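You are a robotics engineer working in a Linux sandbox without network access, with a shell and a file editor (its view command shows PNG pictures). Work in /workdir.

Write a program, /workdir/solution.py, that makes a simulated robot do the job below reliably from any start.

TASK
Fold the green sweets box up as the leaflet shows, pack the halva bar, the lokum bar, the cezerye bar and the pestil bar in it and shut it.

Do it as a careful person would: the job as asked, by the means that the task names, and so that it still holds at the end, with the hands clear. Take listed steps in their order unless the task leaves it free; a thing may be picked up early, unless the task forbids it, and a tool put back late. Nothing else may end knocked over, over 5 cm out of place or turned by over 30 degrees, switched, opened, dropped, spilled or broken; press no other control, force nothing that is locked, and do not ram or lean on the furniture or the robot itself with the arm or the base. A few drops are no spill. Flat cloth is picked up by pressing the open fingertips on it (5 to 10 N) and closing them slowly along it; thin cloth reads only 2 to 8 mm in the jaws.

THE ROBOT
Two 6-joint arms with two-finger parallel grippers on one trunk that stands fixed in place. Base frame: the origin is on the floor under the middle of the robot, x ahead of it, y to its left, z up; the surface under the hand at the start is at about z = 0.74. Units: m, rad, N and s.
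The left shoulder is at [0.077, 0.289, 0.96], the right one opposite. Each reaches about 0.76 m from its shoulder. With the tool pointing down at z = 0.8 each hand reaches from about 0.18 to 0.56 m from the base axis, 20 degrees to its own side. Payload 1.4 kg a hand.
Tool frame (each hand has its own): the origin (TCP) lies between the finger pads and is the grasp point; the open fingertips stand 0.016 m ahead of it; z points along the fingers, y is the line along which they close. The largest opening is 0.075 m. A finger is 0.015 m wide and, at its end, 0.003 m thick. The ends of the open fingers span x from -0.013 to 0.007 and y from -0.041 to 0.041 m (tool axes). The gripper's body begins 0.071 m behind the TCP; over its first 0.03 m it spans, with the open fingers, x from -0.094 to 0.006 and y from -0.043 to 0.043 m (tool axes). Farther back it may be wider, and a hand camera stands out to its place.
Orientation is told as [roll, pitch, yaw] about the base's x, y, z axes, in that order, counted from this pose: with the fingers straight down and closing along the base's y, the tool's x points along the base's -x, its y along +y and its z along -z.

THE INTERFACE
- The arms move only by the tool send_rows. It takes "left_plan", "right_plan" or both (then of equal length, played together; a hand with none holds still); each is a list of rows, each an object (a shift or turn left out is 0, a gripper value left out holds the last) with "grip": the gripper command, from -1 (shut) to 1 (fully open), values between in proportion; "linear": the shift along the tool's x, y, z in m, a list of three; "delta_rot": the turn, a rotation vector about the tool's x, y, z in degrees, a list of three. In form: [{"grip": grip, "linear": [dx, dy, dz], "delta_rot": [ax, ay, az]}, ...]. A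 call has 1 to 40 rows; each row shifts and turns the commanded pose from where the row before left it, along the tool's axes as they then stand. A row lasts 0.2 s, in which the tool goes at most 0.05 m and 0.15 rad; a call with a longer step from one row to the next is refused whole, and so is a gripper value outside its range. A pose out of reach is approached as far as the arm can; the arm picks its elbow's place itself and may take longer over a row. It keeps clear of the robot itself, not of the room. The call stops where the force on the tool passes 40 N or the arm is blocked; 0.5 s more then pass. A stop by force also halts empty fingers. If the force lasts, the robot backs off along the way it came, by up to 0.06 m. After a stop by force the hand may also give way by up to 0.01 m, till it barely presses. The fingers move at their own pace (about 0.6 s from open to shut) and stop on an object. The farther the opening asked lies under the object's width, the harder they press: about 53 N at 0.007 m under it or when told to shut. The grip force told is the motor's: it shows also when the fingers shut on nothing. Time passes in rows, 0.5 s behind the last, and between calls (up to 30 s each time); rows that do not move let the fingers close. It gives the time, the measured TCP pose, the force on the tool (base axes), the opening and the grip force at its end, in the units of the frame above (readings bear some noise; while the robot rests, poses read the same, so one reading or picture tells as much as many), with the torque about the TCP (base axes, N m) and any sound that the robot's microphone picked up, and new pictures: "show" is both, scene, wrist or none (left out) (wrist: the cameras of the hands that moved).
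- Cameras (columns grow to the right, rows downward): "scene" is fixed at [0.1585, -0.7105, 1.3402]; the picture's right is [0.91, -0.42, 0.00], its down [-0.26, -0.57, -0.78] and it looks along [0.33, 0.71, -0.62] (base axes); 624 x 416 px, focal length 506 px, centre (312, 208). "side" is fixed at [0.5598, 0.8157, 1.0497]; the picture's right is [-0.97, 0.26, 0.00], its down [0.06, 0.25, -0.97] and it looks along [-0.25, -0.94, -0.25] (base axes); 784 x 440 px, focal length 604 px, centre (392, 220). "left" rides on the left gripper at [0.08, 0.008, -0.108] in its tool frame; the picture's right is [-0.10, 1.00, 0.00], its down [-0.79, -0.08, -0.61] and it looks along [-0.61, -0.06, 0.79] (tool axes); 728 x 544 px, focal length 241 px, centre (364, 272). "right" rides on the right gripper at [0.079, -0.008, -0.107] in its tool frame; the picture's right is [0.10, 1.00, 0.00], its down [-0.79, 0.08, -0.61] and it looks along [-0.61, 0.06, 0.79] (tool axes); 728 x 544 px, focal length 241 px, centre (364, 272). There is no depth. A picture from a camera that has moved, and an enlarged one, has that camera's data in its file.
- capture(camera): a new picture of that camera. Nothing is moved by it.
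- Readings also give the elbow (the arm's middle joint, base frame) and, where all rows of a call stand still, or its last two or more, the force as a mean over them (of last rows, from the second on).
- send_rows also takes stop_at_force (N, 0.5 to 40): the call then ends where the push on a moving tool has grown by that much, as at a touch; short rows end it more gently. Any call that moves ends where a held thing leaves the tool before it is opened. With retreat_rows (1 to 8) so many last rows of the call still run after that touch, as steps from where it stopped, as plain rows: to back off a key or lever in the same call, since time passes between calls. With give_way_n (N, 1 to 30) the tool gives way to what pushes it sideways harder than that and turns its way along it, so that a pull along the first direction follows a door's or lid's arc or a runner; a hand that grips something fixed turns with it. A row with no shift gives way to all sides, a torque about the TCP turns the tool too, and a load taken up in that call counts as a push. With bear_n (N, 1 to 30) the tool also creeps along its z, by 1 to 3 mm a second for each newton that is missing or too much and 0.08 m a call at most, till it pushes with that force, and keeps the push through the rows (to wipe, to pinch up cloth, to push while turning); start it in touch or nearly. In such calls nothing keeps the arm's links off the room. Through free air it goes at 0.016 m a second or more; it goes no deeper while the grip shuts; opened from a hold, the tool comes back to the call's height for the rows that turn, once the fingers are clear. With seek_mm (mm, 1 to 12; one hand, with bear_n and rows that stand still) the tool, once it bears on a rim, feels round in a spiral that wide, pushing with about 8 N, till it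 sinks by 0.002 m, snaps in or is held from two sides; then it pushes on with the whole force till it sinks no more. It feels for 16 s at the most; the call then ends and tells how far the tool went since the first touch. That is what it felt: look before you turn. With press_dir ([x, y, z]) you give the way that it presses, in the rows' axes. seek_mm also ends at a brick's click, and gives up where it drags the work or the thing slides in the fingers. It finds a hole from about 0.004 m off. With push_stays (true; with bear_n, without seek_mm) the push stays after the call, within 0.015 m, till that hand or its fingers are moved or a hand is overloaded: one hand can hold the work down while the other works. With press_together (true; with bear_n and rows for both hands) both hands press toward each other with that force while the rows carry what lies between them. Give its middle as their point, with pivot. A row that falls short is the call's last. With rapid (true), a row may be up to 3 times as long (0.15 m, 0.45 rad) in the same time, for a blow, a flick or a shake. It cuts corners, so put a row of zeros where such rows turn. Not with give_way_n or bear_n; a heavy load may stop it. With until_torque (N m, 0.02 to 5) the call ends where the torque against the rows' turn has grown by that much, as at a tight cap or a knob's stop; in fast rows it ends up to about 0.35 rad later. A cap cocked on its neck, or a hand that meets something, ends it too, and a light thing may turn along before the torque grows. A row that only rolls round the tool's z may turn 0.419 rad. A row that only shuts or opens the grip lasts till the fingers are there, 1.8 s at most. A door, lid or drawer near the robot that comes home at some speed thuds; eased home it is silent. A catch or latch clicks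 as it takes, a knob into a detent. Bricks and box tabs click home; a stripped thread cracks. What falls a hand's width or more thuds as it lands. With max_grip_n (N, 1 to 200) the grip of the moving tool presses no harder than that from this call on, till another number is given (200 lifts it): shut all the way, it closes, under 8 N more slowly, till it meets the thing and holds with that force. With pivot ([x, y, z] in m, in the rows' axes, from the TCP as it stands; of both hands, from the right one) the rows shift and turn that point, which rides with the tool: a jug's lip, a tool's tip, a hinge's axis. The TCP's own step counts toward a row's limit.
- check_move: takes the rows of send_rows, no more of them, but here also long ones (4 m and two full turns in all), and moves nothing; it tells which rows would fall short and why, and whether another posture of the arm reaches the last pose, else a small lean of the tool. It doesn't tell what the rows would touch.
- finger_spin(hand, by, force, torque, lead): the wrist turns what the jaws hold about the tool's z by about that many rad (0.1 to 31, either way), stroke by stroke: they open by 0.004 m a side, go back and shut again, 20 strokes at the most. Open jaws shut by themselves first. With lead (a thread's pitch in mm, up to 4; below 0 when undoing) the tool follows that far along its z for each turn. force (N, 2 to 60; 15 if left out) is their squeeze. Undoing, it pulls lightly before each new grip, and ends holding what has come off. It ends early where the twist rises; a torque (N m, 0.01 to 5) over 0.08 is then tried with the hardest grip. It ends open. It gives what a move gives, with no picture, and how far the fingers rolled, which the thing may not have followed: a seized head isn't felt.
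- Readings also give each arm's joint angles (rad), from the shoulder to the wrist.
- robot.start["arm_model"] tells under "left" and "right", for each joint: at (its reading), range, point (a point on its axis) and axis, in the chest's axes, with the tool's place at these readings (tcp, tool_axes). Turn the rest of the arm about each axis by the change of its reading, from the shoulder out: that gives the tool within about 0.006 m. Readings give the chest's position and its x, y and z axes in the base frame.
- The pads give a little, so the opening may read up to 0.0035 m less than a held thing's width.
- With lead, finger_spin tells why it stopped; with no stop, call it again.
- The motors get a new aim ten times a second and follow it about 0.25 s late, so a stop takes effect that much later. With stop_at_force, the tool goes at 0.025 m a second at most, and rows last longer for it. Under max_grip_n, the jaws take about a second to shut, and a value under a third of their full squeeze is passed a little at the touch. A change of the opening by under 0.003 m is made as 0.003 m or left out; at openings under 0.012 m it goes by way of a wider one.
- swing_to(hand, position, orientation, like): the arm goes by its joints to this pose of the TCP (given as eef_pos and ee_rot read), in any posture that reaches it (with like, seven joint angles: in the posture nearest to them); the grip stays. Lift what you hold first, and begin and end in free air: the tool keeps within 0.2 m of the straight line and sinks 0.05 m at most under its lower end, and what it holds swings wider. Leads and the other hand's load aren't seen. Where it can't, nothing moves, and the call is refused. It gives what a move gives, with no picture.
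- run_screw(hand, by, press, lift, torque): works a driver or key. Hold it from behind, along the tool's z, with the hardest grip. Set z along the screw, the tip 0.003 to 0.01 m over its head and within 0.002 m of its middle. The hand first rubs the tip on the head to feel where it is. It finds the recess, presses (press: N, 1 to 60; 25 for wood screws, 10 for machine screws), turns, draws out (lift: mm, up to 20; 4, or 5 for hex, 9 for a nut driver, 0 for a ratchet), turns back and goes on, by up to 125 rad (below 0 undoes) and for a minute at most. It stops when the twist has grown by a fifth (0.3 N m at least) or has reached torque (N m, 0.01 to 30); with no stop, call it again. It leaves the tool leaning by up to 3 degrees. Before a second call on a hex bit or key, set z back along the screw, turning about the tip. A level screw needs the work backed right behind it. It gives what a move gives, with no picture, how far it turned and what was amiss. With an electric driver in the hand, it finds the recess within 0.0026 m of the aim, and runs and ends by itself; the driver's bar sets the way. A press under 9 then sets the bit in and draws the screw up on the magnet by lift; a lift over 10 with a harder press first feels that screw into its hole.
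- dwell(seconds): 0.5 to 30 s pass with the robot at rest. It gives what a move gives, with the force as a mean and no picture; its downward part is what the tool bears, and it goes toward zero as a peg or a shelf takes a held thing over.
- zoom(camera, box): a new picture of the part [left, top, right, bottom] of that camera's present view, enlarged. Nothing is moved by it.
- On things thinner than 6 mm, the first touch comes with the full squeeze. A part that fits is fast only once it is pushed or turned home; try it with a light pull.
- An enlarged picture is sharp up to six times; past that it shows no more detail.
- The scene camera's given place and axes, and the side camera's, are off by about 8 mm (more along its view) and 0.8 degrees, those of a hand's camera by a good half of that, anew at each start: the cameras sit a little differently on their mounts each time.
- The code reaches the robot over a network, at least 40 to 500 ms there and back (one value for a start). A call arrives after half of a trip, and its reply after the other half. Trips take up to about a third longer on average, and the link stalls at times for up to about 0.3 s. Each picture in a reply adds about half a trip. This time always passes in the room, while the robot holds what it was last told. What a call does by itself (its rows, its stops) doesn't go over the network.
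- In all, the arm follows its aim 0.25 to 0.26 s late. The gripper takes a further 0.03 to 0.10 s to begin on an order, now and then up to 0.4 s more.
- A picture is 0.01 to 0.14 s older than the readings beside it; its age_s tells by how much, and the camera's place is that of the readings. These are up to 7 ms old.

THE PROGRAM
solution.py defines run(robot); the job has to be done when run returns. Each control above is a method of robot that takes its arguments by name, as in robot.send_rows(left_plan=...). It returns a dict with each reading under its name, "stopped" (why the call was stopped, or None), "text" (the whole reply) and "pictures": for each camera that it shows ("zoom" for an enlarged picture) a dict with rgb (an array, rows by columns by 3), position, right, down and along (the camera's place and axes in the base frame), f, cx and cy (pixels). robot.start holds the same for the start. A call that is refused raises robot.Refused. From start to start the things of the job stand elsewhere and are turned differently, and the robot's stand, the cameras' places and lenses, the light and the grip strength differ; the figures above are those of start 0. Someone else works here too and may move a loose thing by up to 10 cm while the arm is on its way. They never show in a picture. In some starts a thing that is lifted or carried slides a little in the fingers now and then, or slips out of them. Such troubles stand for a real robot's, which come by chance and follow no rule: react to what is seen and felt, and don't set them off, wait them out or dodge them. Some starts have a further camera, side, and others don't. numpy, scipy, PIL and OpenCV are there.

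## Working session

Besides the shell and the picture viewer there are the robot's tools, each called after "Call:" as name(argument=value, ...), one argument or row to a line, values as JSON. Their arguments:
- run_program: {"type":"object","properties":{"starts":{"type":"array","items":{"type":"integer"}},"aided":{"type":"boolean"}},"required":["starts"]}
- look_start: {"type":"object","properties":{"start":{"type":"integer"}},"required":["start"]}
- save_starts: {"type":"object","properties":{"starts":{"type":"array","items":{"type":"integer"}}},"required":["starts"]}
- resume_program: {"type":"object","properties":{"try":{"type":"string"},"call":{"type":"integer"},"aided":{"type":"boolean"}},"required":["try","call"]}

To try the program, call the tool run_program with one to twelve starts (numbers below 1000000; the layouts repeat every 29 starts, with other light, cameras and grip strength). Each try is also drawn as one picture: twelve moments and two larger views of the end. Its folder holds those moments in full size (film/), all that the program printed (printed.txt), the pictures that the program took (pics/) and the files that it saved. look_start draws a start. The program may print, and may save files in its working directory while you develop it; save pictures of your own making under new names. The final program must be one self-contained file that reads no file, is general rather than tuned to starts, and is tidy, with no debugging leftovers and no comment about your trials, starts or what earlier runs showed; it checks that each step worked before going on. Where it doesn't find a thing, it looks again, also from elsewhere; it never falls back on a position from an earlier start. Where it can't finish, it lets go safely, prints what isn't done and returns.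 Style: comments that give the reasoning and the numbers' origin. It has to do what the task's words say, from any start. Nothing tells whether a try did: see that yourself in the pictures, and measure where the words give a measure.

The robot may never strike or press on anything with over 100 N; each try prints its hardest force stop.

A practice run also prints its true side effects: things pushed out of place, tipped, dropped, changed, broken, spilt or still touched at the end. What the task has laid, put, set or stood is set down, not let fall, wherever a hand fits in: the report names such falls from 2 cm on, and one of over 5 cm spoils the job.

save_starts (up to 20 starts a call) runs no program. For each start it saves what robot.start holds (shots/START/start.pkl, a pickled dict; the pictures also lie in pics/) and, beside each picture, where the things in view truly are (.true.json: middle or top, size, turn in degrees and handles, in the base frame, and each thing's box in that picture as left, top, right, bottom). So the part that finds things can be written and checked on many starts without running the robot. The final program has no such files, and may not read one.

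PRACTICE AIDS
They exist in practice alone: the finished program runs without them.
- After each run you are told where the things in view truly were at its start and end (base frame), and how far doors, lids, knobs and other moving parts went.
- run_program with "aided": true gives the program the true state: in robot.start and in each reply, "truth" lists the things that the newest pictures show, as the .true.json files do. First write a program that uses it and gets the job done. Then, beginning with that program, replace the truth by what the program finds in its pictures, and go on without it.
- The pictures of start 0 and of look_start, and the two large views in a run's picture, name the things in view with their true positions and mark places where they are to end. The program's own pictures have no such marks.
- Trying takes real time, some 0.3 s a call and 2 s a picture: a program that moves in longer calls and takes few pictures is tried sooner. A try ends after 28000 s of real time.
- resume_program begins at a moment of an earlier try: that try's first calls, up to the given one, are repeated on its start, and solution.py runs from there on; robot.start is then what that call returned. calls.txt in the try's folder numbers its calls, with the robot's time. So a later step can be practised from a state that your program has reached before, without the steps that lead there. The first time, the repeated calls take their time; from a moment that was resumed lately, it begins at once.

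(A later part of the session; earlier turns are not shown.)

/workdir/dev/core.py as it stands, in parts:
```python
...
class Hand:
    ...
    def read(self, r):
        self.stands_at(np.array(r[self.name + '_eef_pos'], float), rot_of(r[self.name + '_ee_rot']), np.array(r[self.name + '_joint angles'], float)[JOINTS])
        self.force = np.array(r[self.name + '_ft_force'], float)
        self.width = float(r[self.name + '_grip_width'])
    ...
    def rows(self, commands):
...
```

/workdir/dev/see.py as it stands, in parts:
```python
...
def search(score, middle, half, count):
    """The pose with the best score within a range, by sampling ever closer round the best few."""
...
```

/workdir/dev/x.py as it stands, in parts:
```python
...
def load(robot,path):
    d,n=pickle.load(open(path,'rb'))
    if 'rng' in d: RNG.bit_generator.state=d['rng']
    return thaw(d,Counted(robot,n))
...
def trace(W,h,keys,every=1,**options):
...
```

```bash
cd /workdir; cat > dev/sc.py <<'E'
import sys,pickle,numpy as np,re,glob
TIP=np.array([0,0,0.016]); rows=[]
for d in sorted(glob.glob('/workdir/runs/'+sys.argv[1])):
    try: f=open(d+'/trace.pkl','rb')
    except: continue
    R=[]
    while True:
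        try: R.append(pickle.load(f))
        except EOFError: break
    st=[(m[0],int(m[1])) for m in re.findall(r'STEP (.*) call (\d+)',open(d+'/log.txt').read())]
    for (nm,a),(_,b) in zip(st,st[1:]):
        if 'edge' not in nm or not re.search(sys.argv[2],nm): continue
        name=nm.split()[0]; S=[r for r in R if a<r['n']<=b]
        A=lambda q: (q['true'][2].get(name,np.nan)+(q['true'][2].get('top',np.nan) if name=='inner' else 0)) if q['true'] else np.nan
        J=[(j,h) for j,r in enumerate(S) for h,H in r['hands'].items() if H['push'][2]<-20 and H['width']>0.03]
        if not J: continue
        j,h=J[0]; r=S[j]; H=r['hands'][h]
        p,Q=H['pose']; bp,bR=r['box']; o=bR@np.array({'side+':(1,0,0),'wing+':(1,0,0),'side-':(-1,0,0),'wing-':(-1,0,0),'flap':(0,1,0),'inner':(0,-1,0)}[name])
        s=np.sign(Q[:,1]@o); tilt=np.degrees(np.arcsin(s*Q[2,1])); lean=np.degrees(np.arcsin(Q[2,0]))
        skew=np.degrees(np.arcsin(np.cross(o,s*Q[:,1])[2]))
        end=[A(q) for q in S if not np.isnan(A(q))]
        rad=np.degrees(np.arccos(abs(o[:2]@(p[:2]-[0.06,0.3 if h=='left' else -0.3]))/np.linalg.norm(p[:2]-[0.06,0.3 if h=='left' else -0.3])))
        sl=(r["true"][0]-S[j-1]["true"][0])@o*1000 if r['true'] and S[j-1]['true'] else np.nan
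        rows.append((end[-1],d[-2:].strip('t'),name,h[0],f'a0 {A(S[j-1]):.0f} {"S" if len(J)>1 else "-"} lean {lean:.0f} tilt {tilt:.1f} sk {skew:.0f} w{H["width"]*1000:.0f} g{H.get("grip",0):.0f} a1 {A(r):.1f} rad {rad:.0f} sl {sl:.0f}'))
for r in sorted(rows,key=lambda r:np.nan_to_num(r[0],nan=99)): print(f'{r[0]:.0f}',*r[1:])
E
python3 dev/sc.py '089*' 'side|wing|flap'
```

```text
0 55 side+ l a0 0 S lean -23 tilt -2.4 sk 0 w65 g10 a1 0.1 rad 57 sl 1
1 55 side- r a0 0 - lean -29 tilt -1.1 sk -0 w64 g14 a1 0.8 rad 57 sl 2
2 55 side+ l a0 0 - lean -23 tilt -1.8 sk 1 w58 g14 a1 1.2 rad 57 sl 5
3 43 side+ r a0 0 - lean -23 tilt -2.6 sk -0 w59 g13 a1 0.5 rad 35 sl 2
5 38 side- r a0 6 S lean -1 tilt -2.1 sk 0 w57 g19 a1 6.9 rad 7 sl 2
5 43 side+ r a0 5 - lean -32 tilt -1.3 sk -1 w44 g12 a1 8.4 rad 36 sl 3
5 43 side+ r a0 3 - lean -32 tilt -1.2 sk -0 w44 g12 a1 6.9 rad 35 sl 3
5 43 side+ r a0 5 - lean -32 tilt -1.6 sk -1 w46 g12 a1 8.8 rad 35 sl 3
5 43 side+ r a0 5 - lean -32 tilt -1.4 sk -1 w46 g13 a1 8.1 rad 35 sl 4
6 38 side- r a0 0 S lean -0 tilt -2.3 sk 0 w59 g14 a1 0.6 rad 6 sl 1
6 43 side+ r a0 5 - lean -24 tilt -1.6 sk -0 w47 g12 a1 7.5 rad 32 sl 3
6 57 side+ l a0 0 S lean -23 tilt -2.8 sk 0 w62 g13 a1 0.2 rad 43 sl 4
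6 38 side- r a0 6 - lean -1 tilt -2.3 sk -0 w58 g20 a1 6.3 rad 6 sl 1
7 36 side+ r a0 0 S lean -1 tilt -2.3 sk -0 w63 g15 a1 0.5 rad 5 sl 1
7 38 side- r a0 5 - lean -1 tilt -2.5 sk -0 w61 g18 a1 6.7 rad 9 sl 3
7 38 side- r a0 7 - lean -0 tilt -2.6 sk -0 w75 g0 a1 6.7 rad 13 sl 0
7 36 side+ r a0 8 - lean -0 tilt -2.5 sk 0 w61 g20 a1 8.5 rad 6 sl 3
8 36 side+ r a0 7 - lean 7 tilt -1.1 sk -0 w55 g14 a1 8.6 rad 5 sl 5
10 55 side- r a0 1 S lean -29 tilt -0.8 sk 0 w60 g18 a1 2.1 rad 57 sl 4
10 46 side+ l a0 0 S lean -8 tilt -2.2 sk -0 w60 g16 a1 0.6 rad 39 sl 4
10 48 side+ l a0 0 - lean -40 tilt -2.9 sk 0 w60 g13 a1 0.0 rad 54 sl 4
10 57 side+ l a0 6 - lean -24 tilt -2.4 sk 0 w55 g14 a1 7.3 rad 44 sl 4
12 52 side- l a0 0 S lean -1 tilt -2.4 sk -0 w65 g16 a1 0.6 rad 34 sl 2
13 46 side- l a0 0 S lean 1 tilt -1.9 sk -0 w64 g12 a1 0.0 rad 58 sl 2
14 38 side- r a0 7 - lean -8 tilt -0.8 sk 0 w51 g12 a1 10.4 rad 13 sl 3
14 55 side+ l a0 2 S lean -23 tilt -0.8 sk 1 w50 g13 a1 5.0 rad 57 sl 5
15 51 side- l a0 0 S lean -1 tilt -2.5 sk -0 w66 g14 a1 0.2 rad 53 sl 2
15 36 side+ r a0 7 - lean -16 tilt -1.1 sk 0 w53 g13 a1 10.1 rad 6 sl 4
15 52 side+ l a0 0 - lean 8 tilt -1.4 sk -0 w60 g11 a1 0.0 rad 60 sl 3
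15 39 side+ r a0 0 - lean -0 tilt -2.3 sk -0 w58 g15 a1 0.4 rad 27 sl 2
16 38 side+ r a0 0 - lean 16 tilt -1.7 sk 0 w62 g13 a1 0.0 rad 29 sl 4
16 29 side+ r a0 0 - lean -8 tilt -2.4 sk 0 w62 g14 a1 0.7 rad 14 sl 2
17 55 side- r a0 10 - lean -21 tilt -0.7 sk 0 w59 g15 a1 11.1 rad 57 sl 2
17 31 side+ r a0 0 - lean -1 tilt -2.6 sk 0 w65 g15 a1 0.4 rad 48 sl 2
17 43 side- r a0 0 - lean -14 tilt -1.8 sk 0 w63 g14 a1 0.2 rad 63 sl 3
17 48 flap l a0 0 - lean -13 tilt -0.9 sk -0 w64 g15 a1 0.9 rad 51 sl 3
18 48 side- l a0 0 - lean -28 tilt -0.7 sk 0 w65 g14 a1 0.0 rad 76 sl 2
18 51 side+ l a0 0 - lean 15 tilt -1.3 sk -0 w64 g15 a1 0.0 rad 85 sl 5
18 36 side- r a0 0 - lean -1 tilt -1.0 sk 0 w64 g15 a1 1.0 rad 13 sl 2
18 39 side- l a0 0 S lean -5 tilt -1.8 sk -0 w62 g13 a1 0.0 rad 74 sl 4
18 57 side- l a0 0 - lean -38 tilt -0.2 sk 0 w65 g13 a1 0.8 rad 32 sl 2
19 31 side- r a0 0 S lean 8 tilt -1.5 sk -0 w62 g10 a1 0.0 rad 82 sl 4
19 48 wing+ l a0 0 - lean -16 tilt -2.4 sk -0 w66 g15 a1 1.0 rad 36 sl 3
19 29 side- r a0 0 - lean 24 tilt -0.6 sk 0 w63 g14 a1 0.3 rad 21 sl 5
20 48 wing- l a0 0 S lean 0 tilt -1.6 sk 0 w64 g14 a1 0.4 rad 57 sl 1
```

```bash
cd /workdir; ls; ls dev | head -150; wc -l dev/{base,model,kin,core,plan,eye,see,fold,job,dbg,x}.py; cat dev/mk.sh
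```

```text
dev
dev_old1
dev_old_0130
dev_old_0240
dev_old_0410
dev_old_2235
dev_old_2237
geo.py
pics
runs
shots
solution.py
start0
base.py
cal20.pkl
core.py
dbg.py
e1.py
e10.py
e11.py
e12.py
e13.py
e14.py
e15.py
e16.py
e17.py
e18.py
e19.py
e2.py
e20.py
e21.py
e22.py
e23.py
e24.py
e25.py
e26.py
e27.py
e28.py
e29.py
e3.py
e30.py
e31.py
e32.py
e33.py
e34.py
e35.py
e36.py
e37.py
e38.py
e39.py
e4.py
e40.py
e41.py
e42.py
e43.py
e44.py
e45.py
e46.py
e47.py
e48.py
e49.py
e5.py
e50.py
e51.py
e52.py
e53.py
e54.py
e55.py
e56.py
e6.py
e7.py
e8.py
e9.py
eye.py
f1.py
f2.py
f3.py
f4.py
f5.py
feas.py
fold.py
full.py
job.py
kin.py
last.sh
lay.pkl
lay.py
lg.sh
lk.py
mk.sh
model.py
mont.py
off.py
oldfit.py
outl.py
plan.py
probe.pkl
probe2.pkl
rect.py
sc.py
see.py
sl.sh
st.py
t1.py
t10.py
t11.py
t12.py
t2.py
t3.py
t4.py
t5.py
t6.py
t7.py
t8.py
t9.py
tr.py
tr2.py
tv.py
x.py
    16 dev/base.py
   203 dev/model.py
   115 dev/kin.py
   343 dev/core.py
   244 dev/plan.py
    41 dev/eye.py
   242 dev/see.py
   516 dev/fold.py
   443 dev/job.py
    27 dev/dbg.py
    83 dev/x.py
  2273 total
#!/bin/bash
cd /workdir; cat dev/base.py dev/model.py dev/kin.py dev/core.py dev/plan.py dev/eye.py dev/see.py dev/fold.py dev/job.py dev/dbg.py dev/x.py "$@" > /workdir/solution.py
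```

```bash
cd /workdir; cat dev/job.py
```

```text
# ---------------------------------------------------------------- doing a stroke
def observe(W, *tries):
    """Look with all cameras after a stroke. `tries` are the crease angles that it may have left, the likeliest first."""
    W.free.update(*tries)
    W.loosen(0.004, 1.5, [7 if any(n in t for t in tries) else 2 for n in HINGES])
    views = look(W, W.cameras, tries or ({},))
    note('  now', mm(W.box.pos[:2], 0), round(W.box.yaw), ' '.join(f'{k} {v:.0f}' for k, v in W.box.ang.items() if abs(v) > 2))
    return views

def approach(W, stroke, spots=(), may_slide=True, **options):
    """Bring the hands to a stroke, look once more and go up to the card. Gives the hand, the variant and its steps."""
    h, i = get_ready(W, stroke, spots, may_slide)
    look_again(W, h)
    steps = stroke.steps(W.box, i)
    move(W, h, steps[:2], **options)
    settle(W, h, steps[1])
    return h, i, steps

def back_off(W, h):
    """Leave whatever the fingers touch: let it go, then up and back along them."""
    hand = W.hands[h]
    here = hand.key()
    if hand.load is NO_LOAD and hand.width > 0.002:
        here.opening = min(hand.width + 0.012, OPEN)
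    else:
        here.opening = hand.opening
    for key in here.off(0), here.off(0.012 * UP), here.off(0.03 * UP - 0.02 * here.R[:, 2]):
        move(W, h, [key])

def perform(W, stroke, spots=(), may_slide=True, **options):
    """Do a stroke, or as much of it as will go. Gives the last step that was reached."""
    h, _, steps = approach(W, stroke, spots, may_slide, **options)
    hand, part = W.hands[h], []
    for key, after in zip(steps[2:-2], steps[3:]):
        part.append(key)
        if key.least or after is steps[-2] or (key.into is None) != (after.into is None):
            if not (move if key.into is None else partial(drive, snaps=True))(W, h, part, **options) or hand.width < key.least:
                note('BAIL', mm(hand.width))
                p, R = hand.true()
                back_off(W, h)
                return min(part, key=lambda k: np.linalg.norm(k.p - p) + 0.1 * np.linalg.norm(k.R - R))
            part = []
    if not move(W, h, steps[-2:], **options):
        back_off(W, h)
    return steps[-1]

# ---------------------------------------------------------------- folding
def floor_spots(xs, ys):
    return [(x, y, 1.5) for y in ys for x in xs]
# Where the other hand may hold the box down.
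MIDDLE = floor_spots((0, 35, -35), (0,)) + floor_spots((0,), (30, -30)) + floor_spots((60, -60), (20, -20))
REAR = floor_spots((0, 35, -35), (40, 55, 20))
LID = floor_spots((0, 30, -30), (150, 170, 130))
WINGS = floor_spots((0, 30, -30), (185, 165))
RIM = [(x, -65, 46.4) for x in (0, 30, -30, 60, -60)]

# For each panel that starts flat on the table: points of its cut edge to lift it by, and the bearing of that edge.
EDGES = {'inner': ([(x, -159.9) for x in (0, 15, -15)], -90), 'flap': ([(x, 271) for x in (0, 30, -30, 55, -55)], 90)}
# For each panel that is folded by pushing: where to push, how far, where to hold, and the forces that carry and crush it.
BENDS = {'flap': ([(x, 262) for x in (0, 30, -30, 55, -55)], 130, LID, 4, 0)}
for t, s in SIDES:
    EDGES['side' + t] = [(s * 141.5, y) for y in (0, 25, -25, 45, -45)], 90 - 90 * s
    EDGES['wing' + t] = [(s * 129.1, y) for y in (185, 170, 200)], 90 - 90 * s
    BENDS['side' + t] = [(s * 131, 0)], 143, floor_spots((0, -s * 30, s * 25, -s * 60), (0, 12, -12)), 4, 24
    BENDS['wing' + t] = [(s * 120, y) for y in (185, 170, 200)], 160, WINGS, 4, 0
    BENDS['fear' + t] = [(s * 113, -110)], 158, MIDDLE, 0, 0
    BENDS['bear' + t] = [(s * 113, 105)], 158, MIDDLE, 0, 0

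def lies_flat(box, name):
    """Whether a panel's edge is too low for a fingertip to get under it."""
    return name in EDGES and box.local(box.at(*EDGES[name][0][0], 0, name))[2] < 7.5

def scoop(W, name):
    # A crease softens once it has been bent, so of two in a row the one that gives first takes the larger share from then on.
    # The tabs clear the floor only if that is the inner wall's; so there the finger stands on that crease and keeps the other flat.
    span, rise = (0.0405, max(39 - W.box.ang[name], 33)) if name == 'inner' else (0.066, 52)
    again = W.whim > 0
    perform(W, scoop_stroke(W.box, name, *EDGES[name], span, rise, 29 if again else 25, RNG.random() < 0.5), max_grip_n=22 if again else 16)
    observe(W, *[{name: W.box.ang[name] + kept} for kept in (14, 0, 7, 24)])

def bend_stroke(box, name):
    spots, peak, _, carry, crush = BENDS[name]
    there = [*np.linspace(box.ang[name], peak, int((peak - box.ang[name]) / 8) + 2), peak, peak]
    back = np.linspace(peak, keeps(peak) - 3, 4)[1:]
    return push_stroke(box, name, spots, *([{name: a} for a in part] for part in (there, back)), carry, crush)

def bend(W, name):
    """Fold a panel far past the right angle, so that it is near that when it has sprung back."""
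    before, kept = W.box.ang[name], keeps(BENDS[name][1]) + 3 * (BENDS[name][4] > 0)
    perform(W, bend_stroke(W.box, name), BENDS[name][2])
    def state(a):
        # A side that is crushed flat has its ears bent back by the panels that lie beside it.
        ears = [n for n in EARS if PANELS[n]['parent'] == name and W.box.ang[n] < 20]
        return {name: a, **{n: min(W.box.ang[n], np.interp(a, (79, 87), (0, -33))) for n in ears}}
    observe(W, *map(state, [kept, *np.arange(kept - 6, min(before, kept - 6) - 12, -13)]))

def straighten(W, name):
    """A crease keeps some degrees of the way it was last moved, so a side that was pushed outward is pinched upright once more."""
    perform(W, slide_stroke(W.box, np.zeros((1, 3)), name), max_grip_n=10)
    observe(W, {name: W.box.ang[name] + 4})

def raise_front(W):
    start = np.array([W.box.ang[n] for n in ROLL])
    def state(a):
        give = np.interp(a - start[0], (0, 12, 40, 92), (0, 11, 25, 36))
        return dict(zip(ROLL, (a, start[1] + 0.3 * give, start[2] + 0.7 * give)))
    there = [state(a) for a in (*np.linspace(start[0], max(24, start[0]), 7), *np.linspace(max(24, start[0]), 94, 11)[1:], 94)]
    back = [state(80), state(65), state(50), dict(zip(ROLL, (45, start[1], start[2] + 5)))]
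    perform(W, push_stroke(W.box, 'inner', [(x, -134) for x in (0, 20, -20)], there, back, 4.0, touching=ROLL), MIDDLE)
    observe(W, *[dict(zip(ROLL, (front, max(start[1], top), max(start[2], inner)))) for front in (38, 24, 10) for top, inner in ((9, 36), (7, 52), (38, 0))])

LOCKED = {'front': 89.3, 'top': 90.5, 'inner': 89, 'side+': 89.5, 'side-': 89.5, 'fear+': 90, 'fear-': 90}
SPRUNG = [dict(zip(ROLL, a)) for a in ((51, 25, 68), (46, 12, 50), (52, 56, 45), (42, 10, 35), (46, 38, 15), (70, 60, 90))]
def roll(W):
    h, _, steps = approach(W, roll_stroke(W.box, min(30 + 60 * W.whim, 36)), REAR, max_grip_n=25)
    W.pin({'fear+': 89, 'fear-': 89})
    n, before = 2 + sum(key.into is not None for key in steps), W.clicks
    if drive(W, h, steps[2:n]):
        for key in steps[n:]:
            # The double wall is 10 mm thick; while it gapes, pressing on it would only drive the tabs into the floor.
            if W.hands[h].width < 0.015 or key.push[2] > -3:
                move(W, h, [key], max_grip_n=key.grip or min(25 + 300 * W.whim, 50))
    else:
        back_off(W, h)
    note('CLICKS', W.clicks - before)
    observe(W, *([LOCKED] + SPRUNG if W.clicks > before else SPRUNG + [LOCKED]))

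def seat(W):
    perform(W, seat_stroke(W.box))
    observe(W, LOCKED, *SPRUNG)

# ---------------------------------------------------------------- packing
PLACES = (-60, -20, 20, 60)      # across the box: four bars of 32 mm leave 8 mm for each finger

def seek(W, name):
    """Find a bar anew, from where the hands are or from above."""
    for place in None, (28, 0.3, 0.3), (0, 0.3, 0.3), (0, 0.27, 0.15):
        if place:
            overview(W, *place)
        find_bars(W, observe(W), [name])
        if name in W.things:
            return
    raise Trouble(f'the {name} bar was not found')

def picks(W, name, bar):
    """For each hand the ease of all variants of taking a bar, and the jaws' opening for it."""
    # Wide jaws forgive more; narrow ones fit in where the bar lies close to something.
    for opening in 0.068, 0.044:
        pick = pick_stroke(W.box, name, bar, opening)
        limit = {h: np.zeros(len(pick.cost)) for h in HANDS}
        for worth, h, i in sum((pick.rate(W, h, W.box, most=400) for h in HANDS), []):
            limit[h][i] = worth + pick.cost[i]
        if max(map(max, limit.values())) > 0.3:
            break
    return limit, opening

def rated(W, put, limit):
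    """The worth of the best variant that suits both a pick and a put, with its hand and number."""
    put.limit = limit
    return pair(W, put, W.box, ())[:3]

def halfway(W, name, limit, put):
    """A put on a free part of the table from which a bar can be taken on to the box, and the worth of the harder move."""
    bar, best = W.things[name][0], (-9, None)
    others = [b for n, b in W.things.items() if n != name] + [block(W.box.at(0, 100), (0.13, 0.172, 0.05), W.box.R)]
    spots = bar + RNG.normal(0, 0.09, (400, 3)) * [1, 1, 0] + [0.7 * (0.38 - bar[0]), 0, 0]
    free = np.min([block_gap(spots, 0, b) for b in others], 0) > 0.07
    for spot in [p for p in spots[free] if cv2.pointPolygonTest(W.table, p[:2].tolist(), False) > 0][:25]:
        yaw = RNG.uniform(-90, 90)
        first = put_stroke(W.box, W.box.local(spot), yaw - W.box.yaw - 90)
        worth = rated(W, first, limit)[0]
        if worth > best[0]:
            worth = min(worth, rated(W, put, picks(W, name, block(spot, BAR, Rz(yaw)))[0])[0])
            best = max(best, (worth, first), key=lambda o: o[0])
        if best[0] > 0.5:
            break
    return best

def pack(W, name):
    if name not in W.things:
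        seek(W, name)
    limit, opening = picks(W, name, W.things[name])
    puts = {x: put_stroke(W.box, (x, 3, 11)) for x in PLACES if x not in W.packed.values()}
    # Far places are filled first, while there is still a choice.
    x = max(puts, key=lambda x: min(rated(W, puts[x], limit)[0], 0.6) + W.box.at(x, 0)[0])
    put = puts[x]
    worth, h, i, _ = choose(W, put)
    if worth < 0.25:
        better, first = halfway(W, name, limit, put)
        if better > worth + 0.15:
            x, put, (worth, h, i) = None, first, rated(W, first, limit)
    if h is None:
        make_room(W, name)
        raise Trouble(f'the {name} bar is out of reach')
    note('PACK', name, x, h, BAR_SIDE[i], BAR_ASKEW[i], BAR_TILT[i], opening)
    let_go(W, other(h))
    park(W, other(h), sweep(W, h, put.steps(W.box, i)))
    carry(W, h, i, name, opening, put)
    check_bar(W, h, name, x)

def make_room(W, name):
    """Slide the box away from a bar."""
    outline = W.box.frames()
    outline = outline[1][E_PANEL] + apply(outline[0][E_PANEL], E_POINT) - W.box.pos
    def gap(d):
        return min(block_gap(W.box.pos + [*d[:2], 0] + outline @ Rz(d[2]).T, 0, W.things[name]).min(), 0.1) - 0.2 * np.hypot(*d[:2])
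    for d in sorted(RNG.normal(0, 1, (60, 3)) * [0.04, 0.06, 20], key=gap, reverse=True):
        if slide_path(W, d) is not None and pair(W, slide_stroke(W.box, slide_path(W, d)), W.box, ())[0] > 0.4:
            return slide(W, d)

def carry(W, h, i, name, opening, put):
    hand, bar = W.hands[h], W.things[name]
    top = pick_stroke(W.box, name, bar, opening).steps(W.box, i)[0]
    travel(W, h, (top.p, top.R), opening)
    # The bar is taken as the hand's own camera sees it, and only if it is still there.
    seen, match = find_bar(name, snap(W, [h]), bar[0][:2], (0.05, 0.05), taken_by(W, name))
    turn = (np.degrees(lg(seen[1] @ bar[1].T)[2]) + 90) % 180 - 90
    note('  near', mm(seen[0] - bar[0], 0), round(turn), round(float(match), 2))
    if match < 0.42 or np.linalg.norm(seen[0] - bar[0]) > 0.025 or abs(turn) > 20:
        del W.things[name]
        raise Trouble(f'the {name} bar has moved')
    pick = pick_stroke(W.box, name, block(seen[0], BAR, Rz(turn) @ bar[1]), opening).steps(W.box, i)
    for key in pick[1:3]:
        move(W, h, [key])
        settle(W, h, key)
    # Sweets keep a dent from about 7 N on.
    W.play({}, {h: 0.0}, rest=8, max_grip_n=6)
    note('  grip', mm(hand.width), W.last[h + '_grip_force'])
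    del W.things[name]
    def keep_hold(went=True):
        # A bar reads 32 mm across, or 19 mm if it has come to stand on its edge.
        if not (went and 0.014 < hand.width < 0.037):
            hand.load = NO_LOAD
            back_off(W, h)
            raise Trouble(f'the {name} bar is not in the jaws')
    keep_hold()
    keep_hold(move(W, h, pick[4:]))
    hand.load = np.c_[GRASP + np.outer(np.array([-0.03, 0, 0.03]) - BAR_ALONG[i], BAR_AXES[i][0]), [0.021] * 3]
    try:
        top = put.steps(W.box, i)[0]
        travel(W, h, (top.p, top.R), hand.width)
        look_again(W, h)
    except Trouble:
        keep_hold(not W.slipped)
        travel(W, h, (pick[-1].p, pick[-1].R), hand.width)
        set_down(W, h, pick[4], pick[3], pick[2:0:-1])
        raise
    note('  grip', mm(hand.width), W.last[h + '_grip_force'])
    steps = put.steps(W.box, i)
    keep_hold(move(W, h, steps[1:3]))
    settle(W, h, steps[2])
    keep_hold()
    set_down(W, h, steps[3], steps[4], steps[5:])

def set_down(W, h, above, down, away):
    move(W, h, [above])
    settle(W, h, above)
    move(W, h, [down.plus(-2 * UP)])
    W.hands[h].load = NO_LOAD
    W.play({}, {h: away[0].opening})
    move(W, h, away[1:])

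def check_bar(W, h, name, x):
    """See where a bar has come to lie; it is packed if it is at its place `x` in the box."""
    views = observe(W)
    bar, match = find_bar(name, views, W.hands[h].tip()[:2], (0.06, 0.06), taken_by(W, name))
    W.things.pop(name, None)
    ends = W.box.local(bar[0] + np.outer((-1, 1), BAR[0] * bar[1][:, 0]))
    note('  laid', np.round(ends[:, :2]).tolist(), round(float(match), 2))
    if x is not None and match > 0.3 and np.all(np.abs(ends[:, :2] - (x, 3)) < (14, 58)):
        W.packed[name] = x
    elif match > 0.42:
        W.things[name] = bar

# ---------------------------------------------------------------- shutting
def lift_lid(W):
    perform(W, lift_stroke(W.box, 78), RIM, max_grip_n=8)
    observe(W, *[{'back': back, 'lid': lid} for back, lid in ((19, 8), (29, 5), (10, 7), (0, 0))])

def raise_stroke(box):
    total = box.ang['back'] + box.ang['lid']
    there = [lid_over(box, t) for t in np.linspace(total, 135, int((135 - total) / 8) + 2)]
    back = [{'back': b, 'lid': l} for b, l in ((80, 38), (66, 30), (54, 22), (45, 16))]
    return push_stroke(box, 'lid', [(x, 220) for x in (0, 25, -25)], there, back, touching=('flap',))

def raise_lid(W):
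    """Pushed over from behind, the lid stays steep enough for a finger to reach its middle."""
    perform(W, raise_stroke(W.box), RIM)
    observe(W, *[{'back': back, 'lid': lid} for back, lid in ((47, 20), (47, 8), (35, 12), (24, 8), (14, 7))])

LAST_DEGREES = (146, 151, *TUCKING[3:], 170, 173, 176, 180)
def shut_stroke(box):
    total = box.ang['back'] + box.ang['lid']
    totals = [*np.linspace(total, 140, int(abs(140 - total) / 8) + 2), *LAST_DEGREES]
    stroke = push_stroke(box, 'lid', [(x, 168) for x in (0, 25, -25)], [lid_over(box, t) for t in totals], [])
    stroke.held, stroke.helper = stroke.held - len(LAST_DEGREES), tuck_stroke(box)
    return stroke

def tuck(W, h, lid, flap):
    """Hand h brings the lid down through the steps `lid` while the other one goes through `flap`."""
    hand, g = W.hands[h], other(h)
    def lid_against(total, force, most=7):
        # The finger on the lid takes the other's push, and presses enough for friction to carry that.
        key = lid[total].plus(-force * (W.box.R[:, 1] + 0.7 * UP))
        key.into = lid[total].into
        drive(W, h, [key], most, keep=True)
    drive(W, h, [lid[151], lid[155]])
    for key in flap[:2]:
        move(W, g, [key])
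        settle(W, g, key)
    for total, key in zip(TUCKING, flap[2:]):
        move(W, g, [key])
        # A flap that has landed on the wall buckles from about 9 N.
        lid_against(total, key.push[:3] @ W.box.R[:, 1], 5)
    note('  tucked lag', mm(W.box.R.T @ (lid[167].p + lid[167].R @ TIP - hand.tip()), 0), np.round(hand.push[:3], 1)); peek(W)
    for total, key in zip((170, 173, 176, 180), flap[-4:]):
        lid_against(total, 0)
        move(W, g, [key])

SHUT = {'back': 88, 'lid': 91, 'flap': 88}
def shut(W):
    """One hand pushes the lid over and down. The other holds the box at first, and then tucks the flap in."""
    stroke, was = shut_stroke(W.box), dict(W.box.ang)
    h, i, steps = approach(W, stroke, RIM)
    hand, g, n = W.hands[h], other(h), len(steps) - 2 - len(LAST_DEGREES)
    try:
        if not drive(W, h, steps[2:n + 1]):
            raise Trouble('the lid got away')
        W.box = W.box.with_(steps[n].box.ang)
        let_go(W, g)
        for worth, _, k in stroke.helper.rate(W, g, W.box, mate=sweep(W, h, steps[n:-5]))[:40:8]:
            first = stroke.helper.steps(W.box, k)[0]
            way = find_way(W, g, (first.p, first.R), 0.0)
            if way is not None:
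                break
        else:
            raise Trouble('no way to the flap')
        note('TUCK', round(worth, 2), k)
        follow_way(W, g, way, 0.0)
        W.loosen(0.008, 3)
        observe(W, {'back': 90, 'lid': 54, 'flap': was['flap']}, {'back': 84, 'lid': 54})
        # The finger lies on the lid, so whatever gap the two seem to have is an error that stays.
        p, R = hand.true()
        gap = ((p + SHUT_EDGES @ R.T - W.box.at(0, 170, -1.5, 'lid')) @ normal(W.box, 'lid')).min()
        note('MISS', mm(gap))
        lid = dict(zip(LAST_DEGREES, stroke.steps(W.box, i)[n:]))
        for key in lid.values():
            key.p = key.p - np.clip(gap, -0.006, 0.006) * key.into
        tuck(W, h, lid, tuck_stroke(W.box).steps(W.box, k))
        W.loosen(0.008, 3)
        observe(W, SHUT, {'back': 90, 'lid': 85, 'flap': 45}); peek(W)
        if W.box.ang['flap'] < 65:
            raise Trouble('the flap is outside')
        down = hand.key()
        down.opening = 0.0
        move(W, h, [down.off(0).plus(-f * UP) for f in (3, 1)])
        move(W, h, [down.off(z * UP) for z in (0.004, 0.008, 0.015, 0.03, 0.07)])
    except Trouble as trouble:
        note('TROUBLE', trouble)
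        # The finger gives way to the lid as it springs back.
        let_go(W, g)
        move(W, h, [key.off(0) for key in steps[n:n - 7:-1]])
        back_off(W, h)
    W.loosen(0.01, 4)
    observe(W, SHUT, *[{'back': b, 'lid': l, 'flap': f} for b, l, f in ((55, 54, was['flap']), (75, 58, 50), (52, 36, was['flap']), (88, 70, was['flap']), (47, 20, was['flap']))])

# ---------------------------------------------------------------- the job
def next_step(W):
    """The first thing that is still to be done, in the leaflet's order: its name and how to do it. None at the end."""
    box, angle = W.box, W.box.ang
    def short(name, wanted):
        """A crease that won't keep its angle after two tries is left at a little less."""
        return angle[name] < wanted - 2 * max(W.tries[name] - 1, 0)
    def fold(name):
        return (name + ' edge', partial(scoop, W, name)) if lies_flat(box, name) else (name, partial(bend, W, name))
    def ease_of(name):
        lifted = box.with_({name: max(angle[name], 14)})
        return pair(W, bend_stroke(lifted, name), lifted, MIDDLE)[0] + 0.3 * (not lies_flat(box, name))
    if min(angle['front'], (angle['top'] + angle['inner']) / 2) < 80:
        # Once its ears are in, a side can't be pushed past upright any more.
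        sides = ['side' + t for t, _ in SIDES if short('side' + t, 81 if max(angle['fear' + t], angle['bear' + t]) < 40 else 60)]
        if sides:
            return fold(max(sides, key=ease_of) if len(sides) > 1 else sides[0])
        # An ear that stands out by more than 6 degrees jams the wall that has to rise past it.
        for name in EARS:
            if name in W.free and short(name, 84) or W.tries[name] == 0:
                return fold(name)
        for name in 'side+', 'side-':
            if angle[name] < 80 and W.tries[name + ' upright'] <= W.tries['roll'] // 2:
                return name + ' upright', partial(straighten, W, name)
        if lies_flat(box, 'inner'):
            return fold('inner')
        return ('front', partial(raise_front, W)) if short('front', 28) else ('roll', partial(roll, W))
    if (W.clicks < 2 or angle['top'] < 81) and W.tries['seat'] < 2:
        return 'seat', partial(seat, W)
    W.pin(LOCKED)
    over = angle['back'] + angle['lid']
    if over < 12:
        for name, wanted in ('bear+', 85), ('bear-', 85), ('flap', 55), ('wing+', 85), ('wing-', 85):
            if short(name, wanted):
                return fold(name)
        for name in BARS:
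            if name not in W.packed:
                return name, partial(pack, W, name)
        return 'lift', partial(lift_lid, W)
    if over < 50:
        return 'raise', partial(raise_lid, W)
    return ('shut', partial(shut, W)) if over < 172 else None

def clear_hands(W):
    """Take both hands off the box and back; one that is hemmed in waits for the other."""
    waiting = list(HANDS)
    for h in HANDS:
        let_go(W, h)
    for turn in range(4):
        for h in waiting[:]:
            try:
                if turn > 1:
                    back_off(W, h)
                park(W, h)
                waiting.remove(h)
            except Trouble:
                pass

MOST_TRIES = 9
def work(W):
    step = next_step(W)
    while step:
        name, action = step
        if W.tries[name] == MOST_TRIES:
            raise Trouble(f'the step "{name}" has failed again and again')
        W.whim = 0.05 * W.tries[name]
        W.tries[name] += 1
        begun(W, name)
        try:
            action()
        except Trouble as trouble:
            note('TROUBLE', trouble)
            clear_hands(W)
            W.loosen(0.006, 2, 5)
            observe(W)
        step = next_step(W)
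```

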